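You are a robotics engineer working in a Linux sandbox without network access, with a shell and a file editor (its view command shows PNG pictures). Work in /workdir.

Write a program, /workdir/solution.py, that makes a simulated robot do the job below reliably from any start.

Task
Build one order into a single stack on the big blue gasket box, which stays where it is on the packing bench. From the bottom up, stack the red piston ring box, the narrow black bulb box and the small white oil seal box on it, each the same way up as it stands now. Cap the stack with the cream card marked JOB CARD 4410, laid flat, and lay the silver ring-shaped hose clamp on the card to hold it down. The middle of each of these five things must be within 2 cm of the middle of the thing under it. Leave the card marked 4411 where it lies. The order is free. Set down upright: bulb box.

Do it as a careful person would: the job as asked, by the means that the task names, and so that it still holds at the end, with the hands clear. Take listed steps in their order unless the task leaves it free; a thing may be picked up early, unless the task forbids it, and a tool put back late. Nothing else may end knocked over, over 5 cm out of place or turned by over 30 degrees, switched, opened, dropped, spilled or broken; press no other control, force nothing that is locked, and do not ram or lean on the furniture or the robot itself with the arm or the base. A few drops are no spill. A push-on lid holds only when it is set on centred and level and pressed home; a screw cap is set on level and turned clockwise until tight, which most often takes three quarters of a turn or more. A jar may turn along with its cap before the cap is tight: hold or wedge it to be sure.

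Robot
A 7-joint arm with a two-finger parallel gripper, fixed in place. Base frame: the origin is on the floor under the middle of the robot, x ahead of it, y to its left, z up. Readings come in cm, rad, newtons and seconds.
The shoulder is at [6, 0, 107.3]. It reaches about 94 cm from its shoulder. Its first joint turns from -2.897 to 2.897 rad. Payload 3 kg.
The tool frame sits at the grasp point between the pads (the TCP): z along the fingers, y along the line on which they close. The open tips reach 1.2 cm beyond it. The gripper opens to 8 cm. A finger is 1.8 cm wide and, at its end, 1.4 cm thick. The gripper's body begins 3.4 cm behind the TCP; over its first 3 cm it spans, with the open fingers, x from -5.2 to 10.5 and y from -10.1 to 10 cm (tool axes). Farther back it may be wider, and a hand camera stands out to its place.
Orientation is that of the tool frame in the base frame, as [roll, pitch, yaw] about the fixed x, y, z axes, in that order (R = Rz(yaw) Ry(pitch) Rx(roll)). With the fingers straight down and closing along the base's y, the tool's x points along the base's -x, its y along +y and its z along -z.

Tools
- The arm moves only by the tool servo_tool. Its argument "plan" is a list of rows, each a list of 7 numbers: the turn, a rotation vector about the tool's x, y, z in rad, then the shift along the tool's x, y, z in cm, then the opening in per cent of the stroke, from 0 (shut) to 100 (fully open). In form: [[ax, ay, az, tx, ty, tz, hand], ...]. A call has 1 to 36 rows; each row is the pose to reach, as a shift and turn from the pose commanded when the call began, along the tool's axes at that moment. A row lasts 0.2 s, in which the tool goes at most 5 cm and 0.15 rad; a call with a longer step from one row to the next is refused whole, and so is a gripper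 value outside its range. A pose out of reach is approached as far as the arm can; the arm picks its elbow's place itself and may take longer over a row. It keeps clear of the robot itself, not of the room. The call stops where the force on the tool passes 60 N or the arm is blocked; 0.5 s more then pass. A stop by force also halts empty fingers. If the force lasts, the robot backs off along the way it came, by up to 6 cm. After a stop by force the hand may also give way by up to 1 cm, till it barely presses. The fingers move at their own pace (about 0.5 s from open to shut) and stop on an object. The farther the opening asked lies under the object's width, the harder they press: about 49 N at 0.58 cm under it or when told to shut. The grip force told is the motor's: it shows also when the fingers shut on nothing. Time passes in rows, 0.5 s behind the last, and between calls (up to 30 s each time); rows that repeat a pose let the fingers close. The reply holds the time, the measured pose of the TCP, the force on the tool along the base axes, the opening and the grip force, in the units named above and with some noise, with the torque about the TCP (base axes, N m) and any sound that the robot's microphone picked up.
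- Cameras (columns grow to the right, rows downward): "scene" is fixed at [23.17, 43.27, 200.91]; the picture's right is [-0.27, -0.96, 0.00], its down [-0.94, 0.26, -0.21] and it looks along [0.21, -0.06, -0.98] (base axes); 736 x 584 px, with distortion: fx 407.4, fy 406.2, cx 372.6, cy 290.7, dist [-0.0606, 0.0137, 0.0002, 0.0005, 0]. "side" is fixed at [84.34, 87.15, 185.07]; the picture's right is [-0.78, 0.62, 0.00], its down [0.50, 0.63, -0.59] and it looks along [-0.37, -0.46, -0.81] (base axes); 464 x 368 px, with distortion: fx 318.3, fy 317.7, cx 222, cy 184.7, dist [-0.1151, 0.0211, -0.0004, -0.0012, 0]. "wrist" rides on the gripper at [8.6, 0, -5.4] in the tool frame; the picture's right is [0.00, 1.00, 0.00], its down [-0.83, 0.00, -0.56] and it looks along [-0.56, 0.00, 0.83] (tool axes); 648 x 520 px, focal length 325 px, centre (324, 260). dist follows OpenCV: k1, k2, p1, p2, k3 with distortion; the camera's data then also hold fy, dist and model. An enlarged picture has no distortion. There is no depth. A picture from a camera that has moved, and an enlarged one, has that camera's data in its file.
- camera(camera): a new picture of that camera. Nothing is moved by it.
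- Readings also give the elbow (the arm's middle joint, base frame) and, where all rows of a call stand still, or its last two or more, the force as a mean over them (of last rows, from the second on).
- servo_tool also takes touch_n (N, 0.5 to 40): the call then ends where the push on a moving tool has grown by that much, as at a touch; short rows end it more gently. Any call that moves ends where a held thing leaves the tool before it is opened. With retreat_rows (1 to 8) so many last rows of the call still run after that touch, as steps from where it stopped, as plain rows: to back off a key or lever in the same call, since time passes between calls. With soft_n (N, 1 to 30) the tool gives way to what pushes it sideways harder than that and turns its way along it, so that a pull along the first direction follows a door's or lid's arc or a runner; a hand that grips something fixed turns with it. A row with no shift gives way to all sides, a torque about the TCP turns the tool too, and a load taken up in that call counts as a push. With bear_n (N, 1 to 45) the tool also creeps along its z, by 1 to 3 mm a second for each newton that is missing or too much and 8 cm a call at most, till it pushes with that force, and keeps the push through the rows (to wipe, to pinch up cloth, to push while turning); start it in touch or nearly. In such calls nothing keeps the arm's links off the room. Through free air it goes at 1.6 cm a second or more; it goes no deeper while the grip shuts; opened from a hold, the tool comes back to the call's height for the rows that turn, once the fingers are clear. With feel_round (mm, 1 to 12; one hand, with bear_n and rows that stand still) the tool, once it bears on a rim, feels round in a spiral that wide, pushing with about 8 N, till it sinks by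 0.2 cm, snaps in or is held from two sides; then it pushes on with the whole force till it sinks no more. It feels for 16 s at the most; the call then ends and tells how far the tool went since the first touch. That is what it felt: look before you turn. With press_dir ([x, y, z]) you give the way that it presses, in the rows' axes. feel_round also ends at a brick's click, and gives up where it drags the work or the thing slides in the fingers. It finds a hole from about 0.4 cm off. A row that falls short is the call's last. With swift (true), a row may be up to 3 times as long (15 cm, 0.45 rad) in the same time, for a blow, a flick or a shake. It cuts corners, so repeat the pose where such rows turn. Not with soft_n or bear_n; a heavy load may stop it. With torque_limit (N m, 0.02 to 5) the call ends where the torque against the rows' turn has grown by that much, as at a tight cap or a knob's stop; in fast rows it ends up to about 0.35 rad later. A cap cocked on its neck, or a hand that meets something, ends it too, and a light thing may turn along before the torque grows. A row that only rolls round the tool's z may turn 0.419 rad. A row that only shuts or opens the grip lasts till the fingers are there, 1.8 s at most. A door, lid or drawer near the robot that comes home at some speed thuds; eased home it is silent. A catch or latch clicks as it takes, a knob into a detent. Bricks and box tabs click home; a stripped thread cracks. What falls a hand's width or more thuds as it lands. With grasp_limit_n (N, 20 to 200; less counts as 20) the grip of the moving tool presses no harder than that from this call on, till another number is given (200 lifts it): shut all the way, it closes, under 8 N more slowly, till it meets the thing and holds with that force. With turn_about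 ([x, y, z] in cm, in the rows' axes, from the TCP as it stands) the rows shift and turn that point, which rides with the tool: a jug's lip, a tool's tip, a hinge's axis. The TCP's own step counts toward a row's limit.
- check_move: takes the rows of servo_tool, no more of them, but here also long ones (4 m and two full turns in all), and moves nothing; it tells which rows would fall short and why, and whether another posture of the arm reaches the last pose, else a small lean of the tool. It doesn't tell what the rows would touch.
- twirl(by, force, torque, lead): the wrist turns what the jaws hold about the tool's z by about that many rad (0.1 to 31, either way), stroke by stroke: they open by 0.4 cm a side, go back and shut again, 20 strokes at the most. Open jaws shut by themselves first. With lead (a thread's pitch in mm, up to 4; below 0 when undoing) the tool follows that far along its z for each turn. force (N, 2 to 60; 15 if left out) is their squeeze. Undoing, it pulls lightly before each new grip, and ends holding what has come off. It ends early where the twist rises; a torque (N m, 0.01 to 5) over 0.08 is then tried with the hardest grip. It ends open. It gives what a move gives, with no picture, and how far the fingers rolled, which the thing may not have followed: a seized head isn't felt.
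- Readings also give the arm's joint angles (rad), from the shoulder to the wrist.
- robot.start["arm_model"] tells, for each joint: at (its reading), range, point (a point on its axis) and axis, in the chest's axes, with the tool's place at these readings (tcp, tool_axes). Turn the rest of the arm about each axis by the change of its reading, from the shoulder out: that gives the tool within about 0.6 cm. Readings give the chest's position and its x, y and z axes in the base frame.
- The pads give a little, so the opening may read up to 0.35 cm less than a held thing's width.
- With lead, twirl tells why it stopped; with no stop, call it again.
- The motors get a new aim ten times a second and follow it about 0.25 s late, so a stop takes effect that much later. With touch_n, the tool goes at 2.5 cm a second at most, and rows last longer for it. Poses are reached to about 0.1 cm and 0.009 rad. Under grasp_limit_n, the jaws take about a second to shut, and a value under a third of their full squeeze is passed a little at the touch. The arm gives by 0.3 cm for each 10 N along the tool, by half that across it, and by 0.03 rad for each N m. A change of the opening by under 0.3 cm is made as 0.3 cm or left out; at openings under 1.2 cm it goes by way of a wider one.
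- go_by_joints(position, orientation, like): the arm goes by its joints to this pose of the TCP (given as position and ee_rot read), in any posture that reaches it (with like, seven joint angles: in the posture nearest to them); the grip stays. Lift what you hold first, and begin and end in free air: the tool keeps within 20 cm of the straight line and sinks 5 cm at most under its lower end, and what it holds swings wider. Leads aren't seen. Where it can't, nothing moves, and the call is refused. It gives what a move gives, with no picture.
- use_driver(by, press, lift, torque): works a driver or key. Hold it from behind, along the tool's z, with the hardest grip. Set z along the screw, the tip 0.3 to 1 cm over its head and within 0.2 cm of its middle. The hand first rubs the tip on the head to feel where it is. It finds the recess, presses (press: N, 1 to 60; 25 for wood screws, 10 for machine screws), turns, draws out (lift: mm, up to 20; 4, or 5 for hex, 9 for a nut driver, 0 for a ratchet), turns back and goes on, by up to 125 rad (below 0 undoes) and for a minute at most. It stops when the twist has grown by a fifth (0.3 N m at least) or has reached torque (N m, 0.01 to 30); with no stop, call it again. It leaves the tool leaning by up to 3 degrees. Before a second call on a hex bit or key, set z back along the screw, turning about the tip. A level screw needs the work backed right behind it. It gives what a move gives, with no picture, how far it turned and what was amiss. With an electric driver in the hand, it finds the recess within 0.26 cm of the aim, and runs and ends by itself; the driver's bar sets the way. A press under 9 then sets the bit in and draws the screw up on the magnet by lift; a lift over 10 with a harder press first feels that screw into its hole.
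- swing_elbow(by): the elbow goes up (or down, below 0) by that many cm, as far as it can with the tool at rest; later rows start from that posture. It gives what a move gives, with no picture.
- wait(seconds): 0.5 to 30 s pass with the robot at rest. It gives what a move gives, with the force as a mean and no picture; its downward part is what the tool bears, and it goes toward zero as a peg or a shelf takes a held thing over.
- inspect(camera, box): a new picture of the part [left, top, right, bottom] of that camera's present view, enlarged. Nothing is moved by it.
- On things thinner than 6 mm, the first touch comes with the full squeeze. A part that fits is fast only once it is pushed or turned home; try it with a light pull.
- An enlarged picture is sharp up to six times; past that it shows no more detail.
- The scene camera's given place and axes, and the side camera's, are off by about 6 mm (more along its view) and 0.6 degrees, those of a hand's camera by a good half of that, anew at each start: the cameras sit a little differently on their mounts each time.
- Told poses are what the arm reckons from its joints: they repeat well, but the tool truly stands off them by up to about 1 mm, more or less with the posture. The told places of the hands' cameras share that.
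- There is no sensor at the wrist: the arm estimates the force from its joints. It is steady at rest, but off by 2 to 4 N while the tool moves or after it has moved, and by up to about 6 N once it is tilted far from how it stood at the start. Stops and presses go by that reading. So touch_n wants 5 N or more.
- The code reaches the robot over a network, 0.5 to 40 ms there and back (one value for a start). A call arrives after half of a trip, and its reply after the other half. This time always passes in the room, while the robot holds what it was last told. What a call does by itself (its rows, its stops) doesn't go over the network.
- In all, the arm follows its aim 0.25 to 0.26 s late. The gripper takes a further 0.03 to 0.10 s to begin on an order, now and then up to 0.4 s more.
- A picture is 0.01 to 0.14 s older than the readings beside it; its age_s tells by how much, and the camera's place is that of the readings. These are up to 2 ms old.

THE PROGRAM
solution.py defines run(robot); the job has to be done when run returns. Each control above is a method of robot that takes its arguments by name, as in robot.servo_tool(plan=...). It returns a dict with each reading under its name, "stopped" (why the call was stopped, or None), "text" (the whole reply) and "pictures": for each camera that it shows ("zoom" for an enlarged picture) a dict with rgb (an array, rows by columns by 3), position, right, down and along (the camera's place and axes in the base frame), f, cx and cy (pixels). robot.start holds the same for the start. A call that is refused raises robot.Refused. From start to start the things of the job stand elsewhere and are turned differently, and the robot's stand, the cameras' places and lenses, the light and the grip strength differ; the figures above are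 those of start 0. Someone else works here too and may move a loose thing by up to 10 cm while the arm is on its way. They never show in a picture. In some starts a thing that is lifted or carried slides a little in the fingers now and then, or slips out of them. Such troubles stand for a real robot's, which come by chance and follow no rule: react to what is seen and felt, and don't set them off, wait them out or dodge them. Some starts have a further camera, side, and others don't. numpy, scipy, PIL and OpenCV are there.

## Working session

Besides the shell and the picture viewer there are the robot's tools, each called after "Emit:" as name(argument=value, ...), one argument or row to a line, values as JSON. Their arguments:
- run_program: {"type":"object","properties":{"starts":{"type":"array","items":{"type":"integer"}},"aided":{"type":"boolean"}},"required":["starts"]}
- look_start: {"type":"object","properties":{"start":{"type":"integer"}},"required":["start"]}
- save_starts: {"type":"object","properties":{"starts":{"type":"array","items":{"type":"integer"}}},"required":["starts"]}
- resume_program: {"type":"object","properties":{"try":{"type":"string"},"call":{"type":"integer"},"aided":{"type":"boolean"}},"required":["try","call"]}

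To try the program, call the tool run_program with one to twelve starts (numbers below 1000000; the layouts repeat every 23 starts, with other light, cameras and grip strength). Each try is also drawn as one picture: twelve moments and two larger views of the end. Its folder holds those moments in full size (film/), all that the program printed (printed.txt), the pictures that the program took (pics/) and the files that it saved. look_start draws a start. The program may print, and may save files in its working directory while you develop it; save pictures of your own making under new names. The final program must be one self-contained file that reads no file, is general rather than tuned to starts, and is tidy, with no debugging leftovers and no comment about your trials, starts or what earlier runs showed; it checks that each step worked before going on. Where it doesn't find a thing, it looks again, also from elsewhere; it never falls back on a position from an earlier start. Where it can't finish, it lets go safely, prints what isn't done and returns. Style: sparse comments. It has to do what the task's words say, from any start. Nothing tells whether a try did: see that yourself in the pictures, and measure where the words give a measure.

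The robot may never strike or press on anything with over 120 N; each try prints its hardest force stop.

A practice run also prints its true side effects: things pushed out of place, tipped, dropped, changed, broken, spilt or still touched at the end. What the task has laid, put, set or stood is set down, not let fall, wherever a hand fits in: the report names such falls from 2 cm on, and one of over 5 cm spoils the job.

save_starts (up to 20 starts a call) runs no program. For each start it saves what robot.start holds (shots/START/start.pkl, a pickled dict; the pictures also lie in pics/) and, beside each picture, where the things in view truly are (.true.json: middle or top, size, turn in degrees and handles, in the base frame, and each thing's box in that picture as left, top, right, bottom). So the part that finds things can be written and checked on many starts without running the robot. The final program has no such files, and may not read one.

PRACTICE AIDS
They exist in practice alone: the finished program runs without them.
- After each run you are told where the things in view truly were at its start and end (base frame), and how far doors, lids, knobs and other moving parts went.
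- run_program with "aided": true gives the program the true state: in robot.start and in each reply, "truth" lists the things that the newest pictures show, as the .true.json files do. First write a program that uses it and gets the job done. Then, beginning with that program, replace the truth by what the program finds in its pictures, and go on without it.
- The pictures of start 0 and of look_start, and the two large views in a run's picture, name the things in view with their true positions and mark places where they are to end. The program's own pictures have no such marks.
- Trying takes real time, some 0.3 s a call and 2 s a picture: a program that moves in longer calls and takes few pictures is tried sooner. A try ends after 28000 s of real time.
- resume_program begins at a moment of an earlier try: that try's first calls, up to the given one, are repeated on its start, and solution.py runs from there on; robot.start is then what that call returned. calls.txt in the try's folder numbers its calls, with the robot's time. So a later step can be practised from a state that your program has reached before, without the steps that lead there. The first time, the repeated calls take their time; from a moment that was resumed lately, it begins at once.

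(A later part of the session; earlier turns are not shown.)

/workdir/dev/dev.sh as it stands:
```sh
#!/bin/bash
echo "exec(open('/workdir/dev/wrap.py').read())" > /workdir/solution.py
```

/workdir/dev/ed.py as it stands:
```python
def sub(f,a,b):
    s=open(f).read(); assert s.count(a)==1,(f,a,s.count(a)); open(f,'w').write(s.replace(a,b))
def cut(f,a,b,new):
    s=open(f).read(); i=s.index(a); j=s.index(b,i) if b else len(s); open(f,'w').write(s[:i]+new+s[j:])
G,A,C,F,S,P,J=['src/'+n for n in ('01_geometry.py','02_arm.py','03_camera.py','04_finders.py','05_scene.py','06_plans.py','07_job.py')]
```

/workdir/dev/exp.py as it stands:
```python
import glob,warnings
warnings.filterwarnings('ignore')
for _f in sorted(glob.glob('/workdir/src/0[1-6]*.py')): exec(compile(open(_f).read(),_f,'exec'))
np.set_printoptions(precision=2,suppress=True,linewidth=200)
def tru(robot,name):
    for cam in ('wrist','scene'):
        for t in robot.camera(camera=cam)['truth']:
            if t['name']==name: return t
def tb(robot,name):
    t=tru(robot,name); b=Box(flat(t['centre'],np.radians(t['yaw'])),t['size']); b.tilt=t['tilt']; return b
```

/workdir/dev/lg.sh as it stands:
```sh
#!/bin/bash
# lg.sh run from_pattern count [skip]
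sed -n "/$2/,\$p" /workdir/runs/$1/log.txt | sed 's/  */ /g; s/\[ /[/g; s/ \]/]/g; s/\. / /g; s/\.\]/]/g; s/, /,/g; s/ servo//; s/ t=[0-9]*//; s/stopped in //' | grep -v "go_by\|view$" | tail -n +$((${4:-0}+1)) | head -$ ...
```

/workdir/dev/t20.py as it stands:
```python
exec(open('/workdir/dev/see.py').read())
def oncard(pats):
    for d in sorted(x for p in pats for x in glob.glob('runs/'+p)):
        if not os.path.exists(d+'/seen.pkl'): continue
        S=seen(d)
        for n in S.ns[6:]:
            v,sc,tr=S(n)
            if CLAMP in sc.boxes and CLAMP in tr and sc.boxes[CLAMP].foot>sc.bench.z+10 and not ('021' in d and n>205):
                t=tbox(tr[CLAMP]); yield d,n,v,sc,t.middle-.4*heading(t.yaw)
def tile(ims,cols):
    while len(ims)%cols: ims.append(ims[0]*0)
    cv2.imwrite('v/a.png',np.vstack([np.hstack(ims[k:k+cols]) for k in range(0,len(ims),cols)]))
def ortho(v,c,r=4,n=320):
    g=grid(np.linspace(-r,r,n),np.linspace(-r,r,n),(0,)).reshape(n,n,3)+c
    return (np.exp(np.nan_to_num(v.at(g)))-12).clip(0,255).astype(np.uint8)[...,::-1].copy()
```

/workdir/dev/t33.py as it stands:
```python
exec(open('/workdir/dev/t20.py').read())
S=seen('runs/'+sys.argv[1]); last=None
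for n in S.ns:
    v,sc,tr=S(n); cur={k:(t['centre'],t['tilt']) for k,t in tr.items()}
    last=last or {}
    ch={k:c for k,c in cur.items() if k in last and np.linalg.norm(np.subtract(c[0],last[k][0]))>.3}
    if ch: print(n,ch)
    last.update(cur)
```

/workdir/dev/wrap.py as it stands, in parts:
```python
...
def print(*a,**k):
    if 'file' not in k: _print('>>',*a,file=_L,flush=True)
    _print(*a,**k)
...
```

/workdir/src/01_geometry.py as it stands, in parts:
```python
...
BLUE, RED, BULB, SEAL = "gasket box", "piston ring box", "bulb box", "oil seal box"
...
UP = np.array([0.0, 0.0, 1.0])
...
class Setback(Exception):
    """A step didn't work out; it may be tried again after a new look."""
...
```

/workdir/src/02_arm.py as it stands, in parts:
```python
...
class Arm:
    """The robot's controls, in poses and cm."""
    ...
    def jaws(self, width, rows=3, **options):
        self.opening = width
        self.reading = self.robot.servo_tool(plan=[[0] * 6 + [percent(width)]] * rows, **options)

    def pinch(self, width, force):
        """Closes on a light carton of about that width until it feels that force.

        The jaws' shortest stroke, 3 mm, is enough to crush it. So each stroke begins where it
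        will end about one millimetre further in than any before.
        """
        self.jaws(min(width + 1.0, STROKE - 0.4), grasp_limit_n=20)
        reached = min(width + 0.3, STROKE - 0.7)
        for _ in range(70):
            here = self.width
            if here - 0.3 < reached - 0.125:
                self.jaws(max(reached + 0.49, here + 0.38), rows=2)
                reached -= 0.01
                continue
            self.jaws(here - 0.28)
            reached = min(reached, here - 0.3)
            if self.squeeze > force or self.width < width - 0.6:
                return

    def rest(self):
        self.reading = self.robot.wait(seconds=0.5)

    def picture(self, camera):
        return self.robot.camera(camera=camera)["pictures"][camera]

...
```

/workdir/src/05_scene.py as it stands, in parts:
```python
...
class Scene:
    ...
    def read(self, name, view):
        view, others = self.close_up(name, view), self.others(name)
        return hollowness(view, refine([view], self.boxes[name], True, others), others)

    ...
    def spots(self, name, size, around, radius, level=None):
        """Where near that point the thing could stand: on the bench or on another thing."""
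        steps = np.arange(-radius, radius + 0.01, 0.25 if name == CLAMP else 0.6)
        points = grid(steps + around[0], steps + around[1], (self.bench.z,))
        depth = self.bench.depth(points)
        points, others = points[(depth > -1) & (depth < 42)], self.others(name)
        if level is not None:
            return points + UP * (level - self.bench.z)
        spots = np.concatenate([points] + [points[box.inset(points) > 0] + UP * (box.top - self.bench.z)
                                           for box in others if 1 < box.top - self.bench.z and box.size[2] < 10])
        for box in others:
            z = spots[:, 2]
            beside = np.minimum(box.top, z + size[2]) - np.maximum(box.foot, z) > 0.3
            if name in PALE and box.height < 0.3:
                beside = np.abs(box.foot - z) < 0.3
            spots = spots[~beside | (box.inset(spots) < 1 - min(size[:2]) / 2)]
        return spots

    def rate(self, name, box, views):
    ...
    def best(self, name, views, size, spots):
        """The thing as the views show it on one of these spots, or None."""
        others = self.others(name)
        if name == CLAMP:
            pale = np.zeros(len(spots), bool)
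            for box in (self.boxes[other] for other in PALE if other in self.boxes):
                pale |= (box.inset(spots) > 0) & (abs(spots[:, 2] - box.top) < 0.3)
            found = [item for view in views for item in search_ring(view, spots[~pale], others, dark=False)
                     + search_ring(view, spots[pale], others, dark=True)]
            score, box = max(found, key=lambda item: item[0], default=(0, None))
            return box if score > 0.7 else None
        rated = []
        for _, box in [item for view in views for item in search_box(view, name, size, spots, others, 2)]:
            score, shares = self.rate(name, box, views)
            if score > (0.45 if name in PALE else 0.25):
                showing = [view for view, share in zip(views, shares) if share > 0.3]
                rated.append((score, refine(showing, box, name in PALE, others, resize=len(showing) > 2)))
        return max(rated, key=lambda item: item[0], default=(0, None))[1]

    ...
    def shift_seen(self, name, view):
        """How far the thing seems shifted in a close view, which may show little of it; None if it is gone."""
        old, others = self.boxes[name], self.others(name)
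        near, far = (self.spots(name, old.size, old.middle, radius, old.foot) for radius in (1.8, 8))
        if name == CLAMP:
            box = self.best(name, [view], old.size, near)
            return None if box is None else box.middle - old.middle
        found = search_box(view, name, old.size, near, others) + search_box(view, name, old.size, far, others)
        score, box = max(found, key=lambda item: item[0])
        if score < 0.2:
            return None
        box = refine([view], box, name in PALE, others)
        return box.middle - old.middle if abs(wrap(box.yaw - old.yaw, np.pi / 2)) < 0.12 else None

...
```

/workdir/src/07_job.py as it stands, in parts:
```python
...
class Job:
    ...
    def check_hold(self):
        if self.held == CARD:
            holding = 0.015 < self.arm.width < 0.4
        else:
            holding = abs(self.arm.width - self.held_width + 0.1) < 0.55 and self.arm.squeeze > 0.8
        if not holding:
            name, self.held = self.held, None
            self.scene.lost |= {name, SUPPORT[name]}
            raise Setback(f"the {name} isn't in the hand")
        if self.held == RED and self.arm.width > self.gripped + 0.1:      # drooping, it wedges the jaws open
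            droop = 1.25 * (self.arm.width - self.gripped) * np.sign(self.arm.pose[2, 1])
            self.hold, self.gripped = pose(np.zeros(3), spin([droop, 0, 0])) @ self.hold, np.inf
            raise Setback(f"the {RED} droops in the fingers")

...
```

```bash
cd /workdir && cp solution.py dev/solution_v1.py; dev/lg.sh 047_start96 "#97 " 18 | cut -c1-100; grep "#97 \|#100 " runs/047_start96/log.txt | cut -c1-40; sed -n 95,106p runs/047_start96/calls.txt | xargs; for d in runs/04[67]*; do for n in bulb oil; do sed -n "/take $n/,/carry/p" $d/log.txt | grep -B4 "^carry" | grep -o "w=[0-9.]* g=[0-9]*" | xargs | sed 's/w=//g; s/ g=0//g; s/ g=/:/g' | tr '\n' '|'; done; echo; done
```

```text
 #97 n=3 p=[38.55 50.05 94.18] F=[2 -0 0] w=4.35 g=0 T[38.5,50.0,92.6] y-33 t0 
 #98 n=3 p=[38.55 50.05 94.18] F=[1 -0 0] w=4.05 g=0 T[38.6,50.0,92.6] y-34 t0 
 #99 n=2 p=[38.55 50.05 94.18] F=[2 -0 0] w=4.55 g=0 T[38.6,50.0,92.6] y-34 t0 
 #100 n=3 p=[38.55 50.05 94.18] F=[2 -0 0] w=4.25 g=0 T[38.6,50.0,92.6] y-34 t0 
 #101 n=3 p=[38.55 50.05 94.18] F=[1 -0 0] w=3.98 g=1 T[38.6,50.0,92.7] y-34 t0 
 #102 n=2 p=[38.55 50.05 94.18] F=[2 -0 0] w=4.47 g=0 T[38.6,50.0,92.6] y-34 t0 
 #103 n=3 p=[38.55 50.05 94.18] F=[2 -0 0] w=4.17 g=0 T[38.6,50.0,92.6] y-34 t0 
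 #104 n=3 p=[38.56 50.05 94.19] F=[2 -0 0] w=3.90 g=12 T[38.6,50.0,92.7] y-34 t0 STOP row 3: the hel
carry
 choose 16 -> 12 cost 0.35 (least 0.35) q [0.47 0.35 0.55 2.02 -0.24 0.84 -1.39] 0.1s
 #106 n=6 p=[38.52 50.08 98.17] F=[1 -0 -1] w=3.90 g=13 T[38.6,50.1,96.6] y-34 t0 
 #107 n=22 p=[67.99 26.53 104.64] F=[-0 -1 -1] w=3.90 g=12 T[68.0,26.5,103.1] y-79 t0 
 #109 n=21 p=[68.04 26.61 101.75] F=[1 -0 -1] w=3.90 g=13 T[68.0,26.6,100.2] y-79 t0 touch=6 
 #110 n=8 p=[67.88 26.63 100.72] F=[2 -0 -0] w=3.90 g=13 T[67.9,26.6,99.2] y-79 t0 touch=6 
let_go
 #111 n=5 p=[67.88 26.64 100.72] F=[2 -0 0] w=6.40 g=0 T[67.9,26.6,99.1] y-79 t0 
 #112 n=7 p=[67.87 26.62 106.73] F=[1 -1 -0] w=6.40 g=0 T[67.9,26.6,99.1] y-79 t0 
locate bulb box
   #97 servo t=155 n=3 p=[38.55 50.05 94
   #100 servo t=158 n=3 p=[38.55 50.05 9
95 152.9 s servo_tool 96 153.8 s servo_tool 97 154.9 s servo_tool 98 156.0 s servo_tool 99 157.1 s servo_tool 100 158.2 s servo_tool 101 159.4 s servo_tool 102 160.5 s servo_tool 103 161.6 s servo_tool 104 162.6 s servo_tool 105 162.8 s check_move 106 164.5 s servo_tool
5.10 5.50 5.21 4.99:2|7.00:2 7.41 7.11 7.00:4|
5.00 5.51 5.22 4.96:3 5.03:1 5.51 5.22 4.96:3||
4.00 4.51 4.20 3.95:3|6.97:1 7.48 7.17 6.92:3|
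4.03 4.54 4.21 4.00:4|6.98 7.49 7.20 6.98:3 6.98 7.49 7.20 6.98:3 7.02 7.52 7.20 6.98:3|
3.98:1 4.50 4.19 3.95:4|6.97:1 7.49 7.18 6.94:4|
5.09 5.50 5.18 4.99:2|7.01 7.49 7.20 6.98:2|
3.98:1 4.47 4.17 3.90:12|7.00 7.50 7.20 6.95:2 7.00:1 7.50 7.20 6.95:2|
4.99:2 5.49 5.18 4.97:3|6.98:1 7.49 7.18 6.95:2|
4.01 4.51 4.21 3.98:4|7.00:1 7.50 7.20 6.98:4|
4.00 4.51 4.20 3.98:2|6.95:1 7.36 7.06 6.90:5|
```

```bash
cd /workdir && cat > solution.py <<'E'
exec(open('/workdir/dev/exp.py').read())
def run(robot):
    a=Arm(robot); o=[]
    def j(d,rows=3):
        a.jaws(a.width+d,rows=rows); o.append(f'{a.width:.2f}:{a.squeeze:.1f}')
    def fl(t): print(t,*o); o.clear()
    print(a.width,a.squeeze)
    for k in range(2): j(.3); j(-.28); fl('relax')
    j(.5); j(-.28); j(-.28); fl('cycle')
    j(.3); j(-.28); fl('relax')
    j(.5); j(-.28); j(-.28); fl('cycle')
    for k in range(3): j(.3); j(-.28); fl('relax')
    j(.3); j(-.4); fl('short')
    j(.3); j(-.28); fl('relax')
    j(.3); j(-.4); fl('short')
    for k in range(3): j(.5); j(-.28); j(-.28); fl('cycle')
E
```

```text
(no output)
```

Emit:
resume_program(
  try="047_start96",
  call=101,
)

```text
start 96: the program ran to its end; ended at 196 s after 33 calls; force stops 0; side effects: bulb box broken; picture: runs/049_start96/film.png
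truly, at the start (base frame, cm): piston ring box middle [75.3, 4.9, 90.1], turned 91.0 degrees; gasket set box middle [68.0, 26.4, 90.4], turned 132.0 degrees; bulb box middle [38.5, 50.0, 92.6], turned -33.0 degrees; oil seal box middle [49.7, 43.9, 90.1], turned 61.0 degrees; job card middle [33.7, 61.4, 88.7], turned -48.0 degrees; hose clamp middle [24.7, 50.9, 89.2], turned 10.0 degrees
truly, at the end (base frame, cm): piston ring box middle [67.9, 26.6, 93.6], turned 77.0 degrees; gasket set box middle [68.0, 26.4, 90.4], turned 132.0 degrees; bulb box middle [38.6, 50.1, 92.6], turned -34.0 degrees; oil seal box middle [49.7, 43.9, 90.1], turned 61.0 degrees; job card middle [33.7, 61.4, 88.7], turned -48.0 degrees; hose clamp middle [24.7, 50.9, 89.2], turned 10.0 degrees; job card middle [22.3, 74.0, 88.7], turned -48.0 degrees; tested stamp middle [54.9, 76.8, 92.5], turned -48.0 degrees; shipping box middle [72.2, 51.9, 95.1], turned -48.0 degrees; packing bench top centre drawer middle [70.0, 33.6, 76.2], slid to 0.0 (shut 0.0, open 40.0)
truly, parts that move: label printer print button slides from 0 (shut) to 6 (open) mm: -0 at the start, -0 to -0 on the way, -0 at the end; packing bench top centre drawer slides from 0 (shut) to 400 (open) mm: 0 at the start, 0 to 0 on the way, 0 at the end; label printer lid turns from 0 (shut) to 95 (open) degrees: -0 at the start, -0 to -0 on the way, -0 at the end; packing bench middle centre drawer slides from 0 (shut) to 400 (open) mm: 0 at the start, 0 to 0 on the way, 0 at the end; packing bench bottom centre drawer slides from 0 (shut) to 400 (open) mm: 0 at the start, 0 to 0 on the way, 0 at the end
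3.98 1.3
relax 4.28:0.0 4.00:0.5
relax 4.30:0.0 4.00:0.1
cycle 4.50:0.1 4.20:0.1 3.95:3.1
relax 4.25:0.1 3.98:1.5
cycle 4.47:0.0 4.17:0.0 3.90:11.5
relax 4.20:0.1 3.95:3.0
relax 4.25:0.0 3.98:1.5
relax 4.28:0.1 4.00:0.2
short 4.30:0.0 3.90:12.4
relax 4.20:0.0 3.95:3.0
short 4.25:0.1 3.85:3.1
cycle 4.35:0.1 4.05:0.2 3.75:0.0
cycle 4.25:0.0 3.95:0.0 3.65:0.1
cycle 4.15:0.1 3.85:0.1 3.55:0.0
```

```bash
cd /workdir && cat > /tmp/e.py <<'E'
exec(open('dev/ed.py').read())
cut(A,'        for _ in range(70):','    def rest','''        for _ in range(70):
            here = self.width
            if self.squeeze > force or here < width - 0.6:
                return
            if self.squeeze > 0.7:          # ease off, so that the next stroke counts from the carton's face
                self.jaws(here + 0.3, rows=2)
                self.jaws(self.width - 0.28)
                reached = self.width
            elif here - 0.3 < reached - 0.125:
                self.jaws(max(reached + 0.49, here + 0.38), rows=2)
                reached -= 0.01
            else:
                self.jaws(here - 0.28)
                reached = min(reached, here - 0.3)

''')
E
python /tmp/e.py; dev/dev.sh; ls runs/048_start102/pics/*wrist.png | sed -n 9,32p | xargs -n1 basename | xargs; cat dev/mont.py
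```

```text
040_wrist.png 045_wrist.png 059_wrist.png 064_wrist.png 077_wrist.png 082_wrist.png 095_wrist.png 099_wrist.png 117_wrist.png 121_wrist.png 129_wrist.png 134_wrist.png 145_wrist.png 149_wrist.png 154_wrist.png 158_wrist.png 162_wrist.png 172_wrist.png 177_wrist.png 185_wrist.png 196_wrist.png 200_wrist.png 204_wrist.png 235_wrist.png
import sys,cv2,numpy as np,glob
# mont.py dir cols width name...
d,cols,w=sys.argv[1],int(sys.argv[2]),int(sys.argv[3]); ims=[]
for n in sys.argv[4:]:
    for f in sorted(glob.glob(f'{d}/{n}*.png')):
        im=cv2.resize(cv2.imread(f),(w,w*4//5),interpolation=cv2.INTER_AREA); cv2.putText(im,f.split('/')[-1][:-4],(4,14),0,.45,(0,255,255),1); ims.append(im)
while len(ims)%cols: ims.append(ims[0]*0)
cv2.imwrite('/workdir/v/a.png',np.vstack([np.hstack(ims[i:i+cols]) for i in range(0,len(ims),cols)]))
```

```bash
cd /workdir && python dev/mont.py runs/048_start102/pics 4 380 117_w 121_w 129_w 134_w 145_w 149_w 154_w 158_w 162_w 172_w 177_w 185_w
```

```text
(no output)
```

View /workdir/v/a.png

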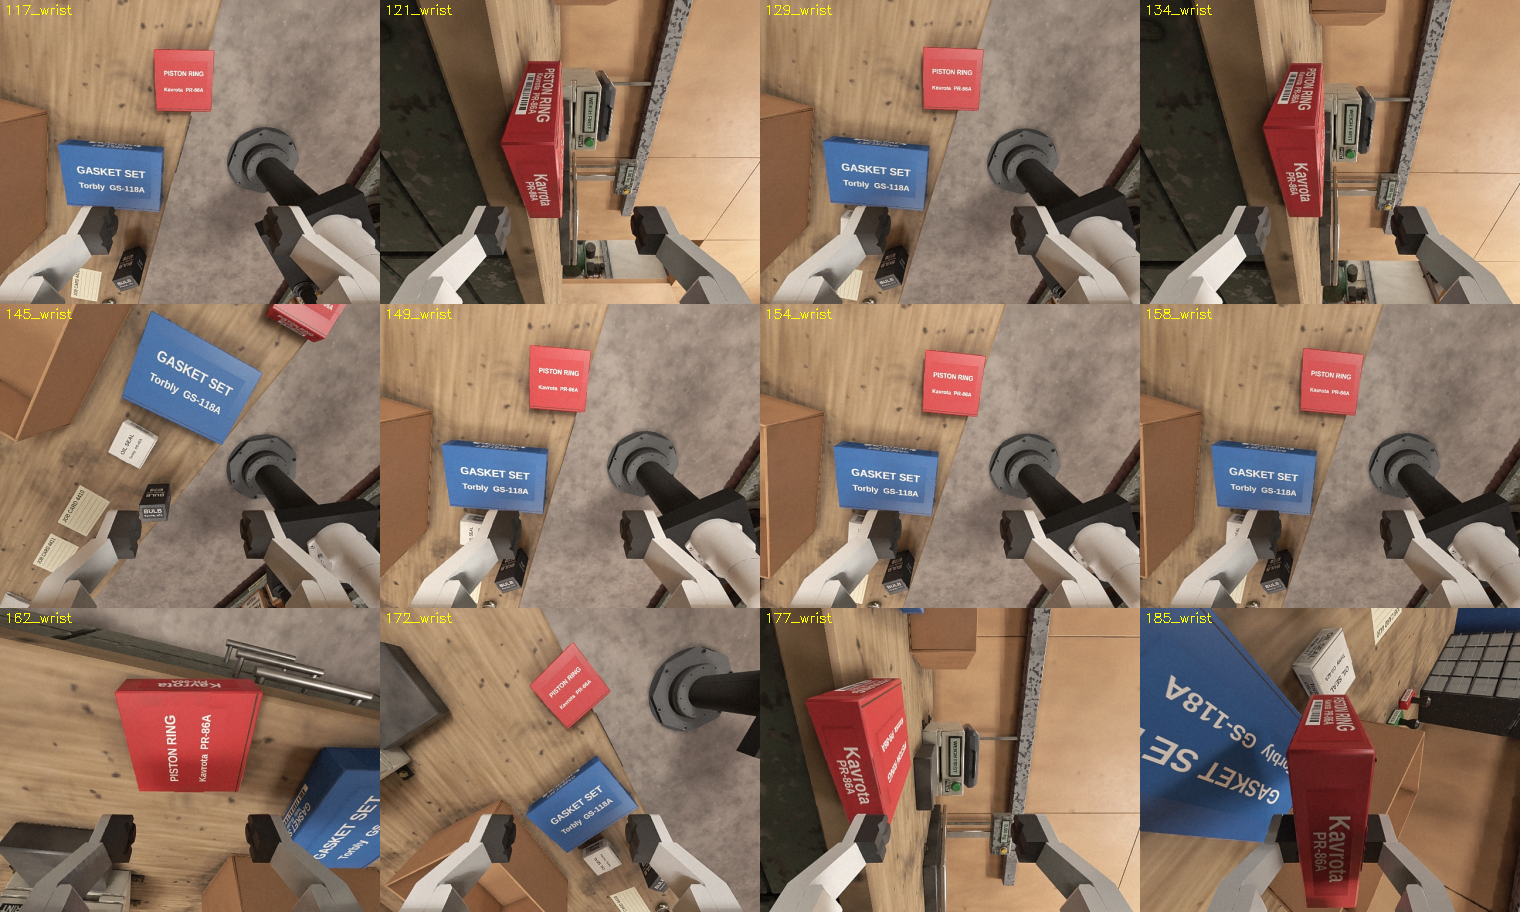

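```bash
cd /workdir && for n in 095 099 117 121 134 149 177; do python -c "
import json;d=json.load(open('runs/048_start102/pics/${n}_wrist.json'));print($n,[round(x,1) for x in d['position']],[round(x,2) for x in d['right']],[round(x,2) for x in d['along']])" 2>/dev/null || python -c "
import json;d=json.load(open('runs/048_start102/pics/${n}_wrist.json'));print('$n',[round(x,1) for x in d['position']],[round(x,2) for x in d['right']],[round(x,2) for x in d['along']])"; done; sed -n 99,146p runs/048_start102/calls.txt | awk '{print $1,$2,substr($4,1,3)}' | xargs
```

```text
095 [72.1, 17.0, 125.5] [-0.51, -0.86, -0.0] [-0.29, 0.18, -0.94]
099 [57.1, 8.5, 95.0] [-0.0, 0.0, 1.0] [0.89, 0.46, 0.0]
117 [71.4, 17.2, 125.5] [-0.51, -0.86, -0.0] [-0.29, 0.17, -0.94]
121 [55.1, 14.3, 91.0] [-0.0, -0.0, 1.0] [0.98, 0.17, 0.0]
134 [55.4, 12.5, 91.0] [0.0, 0.0, 1.0] [0.96, 0.27, -0.0]
149 [71.7, 18.4, 125.5] [-0.49, -0.87, -0.0] [-0.3, 0.17, -0.94]
177 [57.1, 8.4, 95.0] [-0.0, -0.0, 1.0] [0.89, 0.46, 0.0]
99 196.9 cam 100 198.2 ser 101 200.2 ser 102 203.3 ser 103 207.3 go_ 104 207.3 che 105 208.3 wai 106 208.3 cam 107 212.4 go_ 108 212.5 che 109 215.6 ser 110 215.6 cam 111 217.2 ser 112 220.0 ser 113 222.3 ser 114 223.6 ser 115 225.3 ser 116 228.8 ser 117 232.7 go_ 118 232.7 che 119 233.7 wai 120 233.7 cam 121 235.3 go_ 122 235.3 che 123 236.3 wai 124 236.3 cam 125 237.7 go_ 126 237.7 che 127 238.7 wai 128 238.7 cam 129 239.9 go_ 130 240.0 che 131 241.0 wai 132 241.0 cam 133 244.2 go_ 134 244.2 che 135 246.1 ser 136 246.1 cam 137 251.3 ser 138 253.4 ser 139 255.8 ser 140 257.5 ser 141 259.8 ser 142 261.6 go_ 143 261.6 che 144 262.7 wai 145 262.7 cam 146 266.6 go_
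```

```bash
cd /workdir && cat > /tmp/e.py <<'E'
exec(open('dev/ed.py').read())
sub(S,'''        if level is not None:
            return points + UP * (level - self.bench.z)
''','')
sub(S,'''min(size[:2]) / 2)]
        return spots
''','''min(size[:2]) / 2)]
        return spots if level is None else spots[np.abs(spots[:, 2] - level) < 1]
''')
sub(S,'''        score, box = max(found, key=lambda item: item[0])
''','''        score, box = max(found, key=lambda item: item[0], default=(0, None))
''')
cut(J,'            droop = 1.25','            raise Setback(f"the {RED} droops','''            self.gripped = np.inf
''')
E
python /tmp/e.py
```

```text
(no output)
```

Emit:
run_program(
  starts=[102,103,104,106,107,108,110,111,112,113,114],
  aided=true,
)

```text
start 102: the program ran to its end; ended at 527 s after 326 calls; force stops 0; side effects: bulb box broken; picture: runs/050_start102/film.png
truly, at the start (base frame, cm): piston ring box middle [87.0, 36.7, 88.9], turned -93.0 degrees; gasket set box middle [63.0, 40.5, 89.2], turned -125.0 degrees; bulb box middle [41.8, 51.2, 91.4], turned -97.0 degrees; oil seal box middle [54.0, 53.5, 88.9], turned -41.0 degrees; job card middle [39.2, 70.4, 87.4], turned -46.0 degrees; hose clamp middle [29.7, 69.4, 88.0], turned -79.0 degrees
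truly, at the end (base frame, cm): piston ring box middle [62.7, 40.6, 92.4], turned -75.0 degrees; gasket set box middle [63.0, 40.5, 89.2], turned -125.0 degrees; bulb box middle [62.7, 40.7, 97.9], turned -97.0 degrees; oil seal box middle [62.8, 40.9, 103.4], turned -24.0 degrees; job card middle [62.7, 40.8, 104.9], turned -36.0 degrees; hose clamp middle [62.8, 40.6, 105.6], turned -82.0 degrees; shipping box middle [78.0, 62.2, 93.9], turned -46.0 degrees
truly, parts that move: label printer print button slides from 0 (shut) to 6 (open) mm: -0 at the start, -0 to -0 on the way, -0 at the end; label printer lid turns from 0 (shut) to 95 (open) degrees: -0 at the start, -0 to -0 on the way, -0 at the end; packing bench top centre drawer slides from 0 (shut) to 400 (open) mm: 0 at the start, 0 to 0 on the way, 0 at the end; packing bench middle centre drawer slides from 0 (shut) to 400 (open) mm: 0 at the start, 0 to 0 on the way, 0 at the end; packing bench top left drawer slides from 0 (shut) to 400 (open) mm: 0 at the start, 0 to 0 on the way, 0 at the end

start 103: the program ran to its end; ended at 438 s after 273 calls; force stops 0; side effects: none; picture: runs/050_start103/film.png
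truly, at the start (base frame, cm): piston ring box middle [82.2, 6.8, 89.3], turned -97.0 degrees; gasket set box middle [53.6, 33.9, 89.5], turned 78.0 degrees; bulb box middle [47.8, 52.9, 91.8], turned 97.0 degrees; oil seal box middle [36.2, 46.6, 89.3], turned 85.0 degrees; job card middle [30.1, 68.2, 87.8], turned -49.0 degrees; hose clamp middle [27.2, 61.8, 88.4], turned -57.0 degrees
truly, at the end (base frame, cm): piston ring box middle [53.7, 33.8, 92.7], turned -96.0 degrees; gasket set box middle [53.7, 34.1, 89.5], turned 78.0 degrees; bulb box middle [53.7, 33.6, 98.2], turned 97.0 degrees; oil seal box middle [53.7, 33.5, 103.7], turned 62.0 degrees; job card middle [53.7, 33.6, 105.2], turned -45.0 degrees; hose clamp middle [53.7, 33.3, 105.8], turned -62.0 degrees; shipping box middle [68.4, 57.8, 94.3], turned -49.0 degrees
truly, parts that move: label printer print button slides from 0 (shut) to 6 (open) mm: -0 at the start, -0 to -0 on the way, -0 at the end; label printer lid turns from 0 (shut) to 95 (open) degrees: -0 at the start, -0 to -0 on the way, -0 at the end; packing bench top centre drawer slides from 0 (shut) to 400 (open) mm: 0 at the start, 0 to 0 on the way, 0 at the end; packing bench middle centre drawer slides from 0 (shut) to 400 (open) mm: 0 at the start, 0 to 0 on the way, 0 at the end; packing bench top left drawer slides from 0 (shut) to 400 (open) mm: 0 at the start, 0 to 0 on the way, 0 at the end
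Trying again: the fingers met something at the bulb box.
Trying again: the hose clamp seems to have been moved.

start 104: the program ran to its end; ended at 401 s after 247 calls; force stops 0; side effects: none; picture: runs/050_start104/film.png
truly, at the start (base frame, cm): piston ring box middle [80.7, 21.3, 88.6], turned -15.0 degrees; gasket set box middle [57.5, 34.6, 88.8], turned -137.0 degrees; bulb box middle [44.3, 55.0, 91.1], turned 11.0 degrees; oil seal box middle [36.4, 47.0, 88.6], turned 165.0 degrees; job card middle [24.2, 72.1, 87.1], turned -41.0 degrees; hose clamp middle [32.1, 62.8, 87.7], turned 86.0 degrees
truly, at the end (base frame, cm): piston ring box middle [57.3, 38.3, 92.1], turned 14.0 degrees; gasket set box middle [57.0, 38.6, 88.8], turned -136.0 degrees; bulb box middle [57.2, 38.4, 97.6], turned 11.0 degrees; oil seal box middle [57.3, 38.4, 103.1], turned 161.0 degrees; job card middle [57.2, 38.4, 104.6], turned -35.0 degrees; hose clamp middle [57.2, 38.8, 105.2], turned 86.0 degrees; shipping box middle [63.5, 67.3, 93.6], turned -41.0 degrees
truly, parts that move: label printer print button slides from 0 (shut) to 6 (open) mm: -0 at the start, -0 to -0 on the way, -0 at the end; label printer lid turns from 0 (shut) to 95 (open) degrees: -0 at the start, -0 to -0 on the way, -0 at the end; packing bench top centre drawer slides from 0 (shut) to 400 (open) mm: 0 at the start, 0 to 0 on the way, 0 at the end; packing bench top left drawer slides from 0 (shut) to 400 (open) mm: 0 at the start, 0 to 0 on the way, 0 at the end

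start 106: the program ran to its end; ended at 393 s after 231 calls; force stops 0; side effects: none; picture: runs/050_start106/film.png
truly, at the start (base frame, cm): piston ring box middle [85.9, 18.8, 89.0], turned -164.0 degrees; gasket set box middle [64.2, 45.4, 89.2], turned 131.0 degrees; bulb box middle [35.5, 71.1, 91.5], turned 138.0 degrees; oil seal box middle [37.5, 84.6, 89.0], turned 138.0 degrees; job card middle [22.0, 83.3, 87.5], turned -38.0 degrees; hose clamp middle [49.2, 68.4, 88.1], turned -9.0 degrees
truly, at the end (base frame, cm): piston ring box middle [63.9, 45.4, 92.4], turned -61.0 degrees; gasket set box middle [64.2, 45.4, 89.2], turned 131.0 degrees; bulb box middle [63.9, 45.5, 97.9], turned 138.0 degrees; oil seal box middle [63.9, 45.4, 103.4], turned 72.0 degrees; job card middle [63.9, 45.4, 105.0], turned -39.0 degrees; hose clamp middle [64.7, 45.7, 105.6], turned 9.0 degrees
truly, parts that move: label printer print button slides from 0 (shut) to 6 (open) mm: -0 at the start, -0 to -0 on the way, -0 at the end; packing bench top right drawer slides from 0 (shut) to 400 (open) mm: 0 at the start, 0 to 0 on the way, 0 at the end; packing bench middle right drawer slides from 0 (shut) to 400 (open) mm: 0 at the start, 0 to 0 on the way, 0 at the end; parcel scale platform slides from -1 (shut) to 8 (open) mm: -0 at the start, -0 to -0 on the way, -0 at the end; packing bench top centre drawer slides from 0 (shut) to 400 (open) mm: 0 at the start, 0 to 0 on the way, 0 at the end; label printer lid turns from 0 (shut) to 95 (open) degrees: -0 at the start, -0 to -0 on the way, -0 at the end; packing bench middle centre drawer slides from 0 (shut) to 400 (open) mm: 0 at the start, 0 to 0 on the way, 0 at the end; packing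 bench top left drawer slides from 0 (shut) to 400 (open) mm: 0 at the start, 0 to 0 on the way, 0 at the end
Trying again: the hose clamp seems to have been moved.

start 107: the program ran to its end; ended at 439 s after 245 calls; force stops 0; side effects: none; picture: runs/050_start107/film.png
truly, at the start (base frame, cm): piston ring box middle [92.9, 17.8, 89.3], turned -57.0 degrees; gasket set box middle [59.0, 40.0, 89.6], turned -96.0 degrees; bulb box middle [38.8, 67.3, 91.8], turned -57.0 degrees; oil seal box middle [37.6, 54.5, 89.3], turned -141.0 degrees; job card middle [26.3, 74.4, 87.9], turned -43.0 degrees; hose clamp middle [46.4, 64.1, 88.4], turned 135.0 degrees
truly, at the end (base frame, cm): piston ring box middle [58.5, 40.3, 92.8], turned 3.0 degrees; gasket set box middle [59.0, 40.0, 89.6], turned -96.0 degrees; bulb box middle [58.5, 40.2, 98.3], turned -57.0 degrees; oil seal box middle [58.6, 40.3, 103.8], turned -112.0 degrees; job card middle [58.6, 40.4, 105.4], turned -44.0 degrees; hose clamp middle [58.3, 40.6, 106.0], turned 136.0 degrees; shipping box middle [65.4, 67.9, 94.3], turned -43.0 degrees
truly, parts that move: packing bench top centre drawer slides from 0 (shut) to 400 (open) mm: 0 at the start, 0 to 0 on the way, 0 at the end; label printer print button slides from 0 (shut) to 6 (open) mm: -0 at the start, -0 to -0 on the way, -0 at the end; label printer lid turns from 0 (shut) to 95 (open) degrees: -0 at the start, -0 to -0 on the way, -0 at the end; packing bench top right drawer slides from 0 (shut) to 400 (open) mm: 0 at the start, 0 to 0 on the way, 0 at the end; parcel scale platform slides from -1 (shut) to 8 (open) mm: -0 at the start, -0 to -0 on the way, -0 at the end; packing bench middle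 right drawer slides from 0 (shut) to 400 (open) mm: 0 at the start, 0 to 0 on the way, 0 at the end; packing bench middle centre drawer slides from 0 (shut) to 400 (open) mm: 0 at the start, 0 to 0 on the way, 0 at the end; packing bench middle left drawer slides from 0 (shut) to 400 (open) mm: 0 at the start, 0 to 0 on the way, 0 at the end

start 108: the program ran to its end; ended at 452 s after 268 calls; force stops 0; side effects: none; picture: runs/050_start108/film.png
truly, at the start (base frame, cm): piston ring box middle [85.4, 28.4, 89.1], turned 51.0 degrees; gasket set box middle [65.1, 33.0, 89.4], turned -120.0 degrees; bulb box middle [26.6, 70.7, 91.6], turned -44.0 degrees; oil seal box middle [41.9, 61.3, 89.1], turned -21.0 degrees; job card middle [27.9, 79.2, 87.6], turned -43.0 degrees; hose clamp middle [21.2, 75.6, 88.2], turned 5.0 degrees
truly, at the end (base frame, cm): piston ring box middle [65.0, 33.0, 92.6], turned 115.0 degrees; gasket set box middle [65.1, 33.0, 89.4], turned -120.0 degrees; bulb box middle [64.9, 33.0, 98.1], turned -67.0 degrees; oil seal box middle [64.9, 32.8, 103.6], turned -22.0 degrees; job card middle [64.9, 32.9, 105.1], turned -45.0 degrees; hose clamp middle [65.4, 33.0, 105.8], turned 4.0 degrees
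truly, parts that move: packing bench top centre drawer slides from 0 (shut) to 400 (open) mm: 0 at the start, 0 to 0 on the way, 0 at the end; label printer print button slides from 0 (shut) to 6 (open) mm: -0 at the start, -0 to -0 on the way, -0 at the end; label printer lid turns from 0 (shut) to 95 (open) degrees: -0 at the start, -0 to -0 on the way, -0 at the end; packing bench middle centre drawer slides from 0 (shut) to 400 (open) mm: 0 at the start, 0 to 0 on the way, 0 at the end; packing bench top left drawer slides from 0 (shut) to 400 (open) mm: 0 at the start, 0 to 0 on the way, 0 at the end; packing bench bottom centre drawer slides from 0 (shut) to 400 (open) mm: 0 at the start, 0 to 0 on the way, 0 at the end; packing bench middle left drawer slides from 0 (shut) to 400 (open) mm: 0 at the start, 0 to 0 on the way, 0 at the end
Trying again: the fingers met something at the hose clamp.

start 110: the program ran to its end; ended at 384 s after 232 calls; force stops 0; side effects: none; picture: runs/050_start110/film.png
truly, at the start (base frame, cm): piston ring box middle [85.0, 10.1, 89.2], turned 159.0 degrees; gasket set box middle [61.8, 28.3, 89.4], turned -81.0 degrees; bulb box middle [32.2, 56.1, 91.7], turned 54.0 degrees; oil seal box middle [41.2, 39.6, 89.2], turned 171.0 degrees; job card middle [34.2, 64.2, 87.7], turned -45.0 degrees; hose clamp middle [53.8, 53.2, 88.3], turned 14.0 degrees; shipping box middle [73.1, 56.4, 94.2], turned -45.0 degrees
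truly, at the end (base frame, cm): piston ring box middle [61.7, 28.7, 92.7], turned -92.0 degrees; gasket set box middle [61.8, 28.3, 89.4], turned -81.0 degrees; bulb box middle [61.8, 28.7, 98.2], turned 53.0 degrees; oil seal box middle [61.8, 28.7, 103.7], turned 156.0 degrees; job card middle [61.8, 28.7, 105.2], turned -38.0 degrees; hose clamp middle [62.2, 28.8, 105.8], turned 14.0 degrees; shipping box middle [73.1, 56.4, 94.2], turned -45.0 degrees
truly, parts that move: label printer print button slides from 0 (shut) to 6 (open) mm: -0 at the start, -0 to -0 on the way, -0 at the end; label printer lid turns from 0 (shut) to 95 (open) degrees: -0 at the start, -0 to -0 on the way, -0 at the end; packing bench top centre drawer slides from 0 (shut) to 400 (open) mm: 0 at the start, 0 to 0 on the way, 0 at the end; packing bench middle centre drawer slides from 0 (shut) to 400 (open) mm: 0 at the start, 0 to 0 on the way, 0 at the end; packing bench top left drawer slides from 0 (shut) to 400 (open) mm: 0 at the start, 0 to 0 on the way, 0 at the end
Trying again: the hose clamp seems to have been moved.

start 111: the program ran to its end; ended at 436 s after 273 calls; force stops 0; side effects: none; picture: runs/050_start111/film.png
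truly, at the start (base frame, cm): piston ring box middle [69.7, 16.8, 90.0], turned 84.0 degrees; gasket set box middle [49.2, 29.2, 90.2], turned -82.0 degrees; bulb box middle [31.6, 67.5, 92.5], turned 5.0 degrees; oil seal box middle [30.1, 40.2, 90.0], turned 114.0 degrees; job card middle [24.3, 62.5, 88.5], turned -45.0 degrees; hose clamp middle [34.2, 57.8, 89.1], turned -19.0 degrees
truly, at the end (base frame, cm): piston ring box middle [49.1, 29.1, 93.5], turned 105.0 degrees; gasket set box middle [49.2, 29.3, 90.2], turned -82.0 degrees; bulb box middle [49.2, 29.0, 99.0], turned 8.0 degrees; oil seal box middle [49.2, 29.0, 104.5], turned 156.0 degrees; job card middle [49.3, 29.0, 106.0], turned -55.0 degrees; hose clamp middle [49.7, 29.0, 106.6], turned -19.0 degrees; shipping box middle [63.1, 54.4, 95.0], turned -45.0 degrees
truly, parts that move: label printer print button slides from 0 (shut) to 6 (open) mm: -0 at the start, -0 to -0 on the way, -0 at the end; label printer lid turns from 0 (shut) to 95 (open) degrees: -0 at the start, -0 to -0 on the way, -0 at the end; packing bench top centre drawer slides from 0 (shut) to 400 (open) mm: 0 at the start, 0 to 0 on the way, 0 at the end; packing bench top left drawer slides from 0 (shut) to 400 (open) mm: 0 at the start, 0 to 0 on the way, 0 at the end
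Trying again: a move was cut short (stopped in row 4: the held thing left the tool; the commanded pose is now the measured one).

start 112: the program ran to its end; ended at 388 s after 239 calls; force stops 0; side effects: none; picture: runs/050_start112/film.png
truly, at the start (base frame, cm): piston ring box middle [78.2, 10.1, 88.9], turned -84.0 degrees; gasket set box middle [59.2, 31.9, 89.2], turned 121.0 degrees; bulb box middle [24.0, 65.4, 91.4], turned -138.0 degrees; oil seal box middle [29.4, 53.4, 88.9], turned -68.0 degrees; job card middle [19.9, 75.0, 87.4], turned -47.0 degrees; hose clamp middle [31.9, 63.7, 88.0], turned -109.0 degrees; shipping box middle [58.5, 65.7, 93.9], turned -47.0 degrees; packing bench top centre drawer middle [56.3, 47.3, 75.0], slid to 0.0 (shut 0.0, open 40.0)
truly, at the end (base frame, cm): piston ring box middle [59.0, 32.3, 92.4], turned 22.0 degrees; gasket set box middle [59.2, 31.9, 89.2], turned 121.0 degrees; bulb box middle [59.0, 32.3, 97.9], turned -138.0 degrees; oil seal box middle [58.9, 32.3, 103.4], turned -26.0 degrees; job card middle [58.9, 32.4, 104.9], turned -42.0 degrees; hose clamp middle [58.7, 32.1, 105.6], turned -109.0 degrees; shipping box middle [58.5, 65.7, 93.9], turned -47.0 degrees
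truly, parts that move: packing bench top centre drawer slides from 0 (shut) to 400 (open) mm: 0 at the start, 0 to 0 on the way, 0 at the end; label printer print button slides from 0 (shut) to 6 (open) mm: -0 at the start, -0 to -0 on the way, -0 at the end; label printer lid turns from 0 (shut) to 95 (open) degrees: -0 at the start, -0 to -0 on the way, -0 at the end; parcel scale platform slides from -1 (shut) to 8 (open) mm: -0 at the start, -0 to -0 on the way, -0 at the end; packing bench top left drawer slides from 0 (shut) to 400 (open) mm: 0 at the start, 0 to 0 on the way, 0 at the end

start 113: the program ran to its end; ended at 358 s after 212 calls; force stops 0; side effects: none; picture: runs/050_start113/film.png
truly, at the start (base frame, cm): piston ring box middle [76.3, 1.2, 90.5], turned 138.0 degrees; gasket set box middle [52.9, 23.7, 90.7], turned 118.0 degrees; bulb box middle [30.7, 45.7, 93.0], turned 118.0 degrees; oil seal box middle [37.1, 34.6, 90.5], turned 60.0 degrees; job card middle [26.9, 64.5, 89.0], turned -48.0 degrees; hose clamp middle [42.8, 47.7, 89.6], turned -175.0 degrees; job card middle [15.6, 77.2, 89.0], turned -48.0 degrees
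truly, at the end (base frame, cm): piston ring box middle [53.1, 23.2, 94.0], turned -159.0 degrees; gasket set box middle [52.9, 23.7, 90.7], turned 118.0 degrees; bulb box middle [53.2, 23.3, 99.5], turned 118.0 degrees; oil seal box middle [53.1, 23.3, 105.0], turned 63.0 degrees; job card middle [53.1, 23.3, 106.5], turned -63.0 degrees; hose clamp middle [52.8, 23.3, 107.1], turned -172.0 degrees
truly, parts that move: packing bench top centre drawer slides from 0 (shut) to 400 (open) mm: 0 at the start, 0 to 0 on the way, 0 at the end; label printer print button slides from 0 (shut) to 6 (open) mm: -0 at the start, -0 to -0 on the way, -0 at the end; label printer lid turns from 0 (shut) to 95 (open) degrees: -0 at the start, -0 to -0 on the way, -0 at the end; packing bench top right drawer slides from 0 (shut) to 400 (open) mm: 0 at the start, 0 to 0 on the way, 0 at the end; packing bench middle centre drawer slides from 0 (shut) to 400 (open) mm: 0 at the start, 0 to 0 on the way, 0 at the end; packing bench top left drawer slides from 0 (shut) to 400 (open) mm: 0 at the start, 0 to 0 on the way, 0 at the end; packing bench middle left drawer slides from 0 (shut) to 400 (open) mm: 0 at the start, 0 to 0 on the way, 0 at the end; packing bench bottom centre drawer slides from 0 (shut) to 400 (open) mm: 0 at the start, 0 to 0 on the way, 0 at the end

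start 114: the program ran to its end; ended at 376 s after 229 calls; force stops 0; side effects: none; picture: runs/050_start114/film.png
truly, at the start (base frame, cm): piston ring box middle [81.1, 22.1, 89.2], turned -122.0 degrees; gasket set box middle [67.5, 32.5, 89.4], turned -122.0 degrees; bulb box middle [38.6, 42.5, 91.7], turned -83.0 degrees; oil seal box middle [55.4, 47.0, 89.2], turned -59.0 degrees; job card middle [31.4, 66.5, 87.7], turned -41.0 degrees; hose clamp middle [38.5, 70.3, 88.3], turned -52.0 degrees; job card middle [18.5, 77.7, 87.7], turned -41.0 degrees
truly, at the end (base frame, cm): piston ring box middle [66.8, 33.3, 92.7], turned -71.0 degrees; gasket set box middle [67.5, 32.5, 89.4], turned -122.0 degrees; bulb box middle [66.9, 33.3, 98.2], turned -83.0 degrees; oil seal box middle [66.9, 33.3, 103.7], turned -20.0 degrees; job card middle [66.9, 33.3, 105.2], turned -43.0 degrees; hose clamp middle [67.1, 33.0, 105.8], turned -50.0 degrees; shipping box middle [70.7, 61.5, 94.2], turned -41.0 degrees
truly, parts that move: label printer print button slides from 0 (shut) to 6 (open) mm: -0 at the start, -0 to -0 on the way, -0 at the end; label printer lid turns from 0 (shut) to 95 (open) degrees: -0 at the start, -0 to -0 on the way, -0 at the end; packing bench top centre drawer slides from 0 (shut) to 400 (open) mm: 0 at the start, 0 to 0 on the way, 0 at the end; packing bench middle centre drawer slides from 0 (shut) to 400 (open) mm: 0 at the start, 0 to 0 on the way, 0 at the end; packing bench bottom centre drawer slides from 0 (shut) to 400 (open) mm: 0 at the start, 0 to 0 on the way, 0 at the end; packing bench top left drawer slides from 0 (shut) to 400 (open) mm: 0 at the start, 0 to 0 on the way, 0 at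 the end; packing bench middle left drawer slides from 0 (shut) to 400 (open) mm: 0 at the start, 0 to 0 on the way, 0 at the end
Trying again: the hose clamp seems to have been moved.
```

```bash
cd /workdir; sed -n "/take bulb/,/carry/p" runs/050_start102/log.txt | grep -o "w=[0-9.]* g=[0-9]*" | xargs | sed 's/w=//g; s/ g=0//g; s/ g=/:/g'; sed -n "/take oil/,/carry/p" runs/050_start102/log.txt | grep -o "w=[0-9.]* g=[0-9]*" | xargs | sed 's/w=//g; s/ g=0//g; s/ g=/:/g'; python dev/t33.py 050_start104 | head -4; dev/lg.sh 050_start104 "^carry" 12
```

```text
8.00 7.30 7.30 7.30 6.14 5.82 5.54 5.95 5.63 5.34 5.82 5.54 5.25 5.73 5.44 5.15 5.63 5.34 5.06 5.54 5.25 4.99:1 5.28 4.99:1 5.31 5.02 5.50 5.22 4.96:2 5.28 4.99:1 5.50 5.18 4.96:1 5.28 4.99:1 5.50 5.18 4.96:2 5.28 4.99:1 5.28 4.99 5.50 5.18 4.80:2 5.15 4.86 5.34 5.06 4.74 5.25 4.96 4.64 5.15 4.86 4.58 5.06 4.77 4.54:2 4.83 4.54 5.06 4.74 4.54:2
7.33 8.00 8.00 8.00 7.62 7.30 7.81 7.49 7.20 7.71 7.39 7.10 7.62 7.30 7.01:1 7.52 7.20 6.94:2 7.26 6.98:1 7.30 7.01:1 7.49 7.20 6.94:2 7.26 6.98:1 7.49 7.20 6.94:1 7.26 6.98 7.49 7.17 6.94:2
48 {'piston ring box': ([73.1, 11.6, 88.6], 0)}
59 {'piston ring box': ([57.3, 36.1, 98.7], 39)}
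69 {'piston ring box': ([56.7, 40.9, 92.1], 0), 'gasket box': ([56.9, 38.9, 88.8], 0)}
86 {'piston ring box': ([58.2, 34.8, 92.1], 0), 'gasket box': ([57.1, 38.2, 88.8], 0)}
carry
 choose 8 -> 5 cost 0.54 (least 0.31) q [-0.22 0.62 0.11 2.09 2.08 1.29 -1.23] 0.0s
 #57 n=5 p=[70.16 8.33 92.8] F=[-1 -3 -0] w=2.92 g=38 T[73.1,11.7,92.7] y-41 t2 
 #58 n=17 p=[57.96 32.66 101.48] F=[-1 -1 -1] w=2.92 g=37 T[57.3,36.1,98.7] y11 t39 
 #60 n=21 p=[57.9 32.64 98.54] F=[-3 -1 1] w=2.92 g=37 T[57.2,36.0,95.8] y11 t39 touch=6 
 #61 n=13 p=[57.8 32.59 97.58] F=[-2 -1 0] w=2.89 g=37 T[57.2,36.0,94.8] y11 t38 touch=6 STOP row 9: touch
let_go
 #62 n=5 p=[57.87 32.65 97.58] F=[-0 -2 1] w=7.99 g=0 T[57.4,35.1,94.0] y11 t24 
 #63 n=25 p=[58.14 30.88 94.87] F=[-2 -1 0] w=7.99 g=0 T[56.7,40.9,92.1] y13 t0 
 #64 n=3 p=[58.77 27.97 100.04] F=[-1 -0 -0] w=7.99 g=0 T[56.7,40.9,92.1] y13 t0 
locate piston ring box
 #65 n=8 p=[58.82 27.87 119.6] F=[-2 -2 0] w=7.99 g=0 T[56.7,40.9,92.1] y13 t0 
```

```bash
cd /workdir && cat > solution.py <<'E'
exec(open('/workdir/dev/exp.py').read())
def run(robot):
    a=Arm(robot); o=[]
    def j(d,rows=3):
        a.jaws(a.width+d,rows=rows); o.append(f'{a.width:.2f}:{a.squeeze:.1f}')
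    def fl(t): print(t,*o); o.clear()
    for k in range(4):
        j(.5); j(-.21); j(-.21); j(.3); j(-.21); fl('cycle+relax')
    for k in range(6): j(.5); j(-.21); j(-.21); fl('cycle')
E
```

```text
(no output)
```

Emit:
resume_program(
  try="047_start96",
  call=101,
)

```text
start 96: the program ran to its end; ended at 204 s after 38 calls; force stops 0; side effects: bulb box is still touched; picture: runs/051_start96/film.png
truly, at the start (base frame, cm): piston ring box middle [75.3, 4.9, 90.1], turned 91.0 degrees; gasket set box middle [68.0, 26.4, 90.4], turned 132.0 degrees; bulb box middle [38.5, 50.0, 92.6], turned -33.0 degrees; oil seal box middle [49.7, 43.9, 90.1], turned 61.0 degrees; job card middle [33.7, 61.4, 88.7], turned -48.0 degrees; hose clamp middle [24.7, 50.9, 89.2], turned 10.0 degrees
truly, at the end (base frame, cm): piston ring box middle [67.9, 26.6, 93.6], turned 77.0 degrees; gasket set box middle [68.0, 26.4, 90.4], turned 132.0 degrees; bulb box middle [38.6, 50.0, 92.6], turned -34.0 degrees; oil seal box middle [49.7, 43.9, 90.1], turned 61.0 degrees; job card middle [33.7, 61.4, 88.7], turned -48.0 degrees; hose clamp middle [24.7, 50.9, 89.2], turned 10.0 degrees; job card middle [22.3, 74.0, 88.7], turned -48.0 degrees; tested stamp middle [54.9, 76.8, 92.5], turned -48.0 degrees; shipping box middle [72.2, 51.9, 95.1], turned -48.0 degrees; packing bench top centre drawer middle [70.0, 33.6, 76.2], slid to 0.0 (shut 0.0, open 40.0)
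truly, parts that move: packing bench top centre drawer slides from 0 (shut) to 400 (open) mm: 0 at the start, 0 to 0 on the way, 0 at the end
cycle+relax 4.47:0.0 4.17:0.0 3.95:3.5 4.25:0.1 3.98:1.2
cycle+relax 4.47:0.1 4.17:0.0 3.95:3.4 4.25:0.1 3.98:1.4
cycle+relax 4.47:0.1 4.17:0.1 3.95:3.7 4.25:0.0 3.98:1.5
cycle+relax 4.47:0.1 4.17:0.0 3.95:3.6 4.25:0.1 3.98:1.5
cycle 4.47:0.0 4.17:0.0 3.95:4.1
cycle 4.45:0.1 4.15:0.1 3.95:4.5
cycle 4.45:0.0 4.15:0.1 3.95:5.1
cycle 4.45:0.1 4.15:0.1 3.95:5.5
cycle 4.45:0.0 4.15:0.1 3.95:5.0
cycle 4.45:0.1 4.15:0.1 3.95:5.3
```

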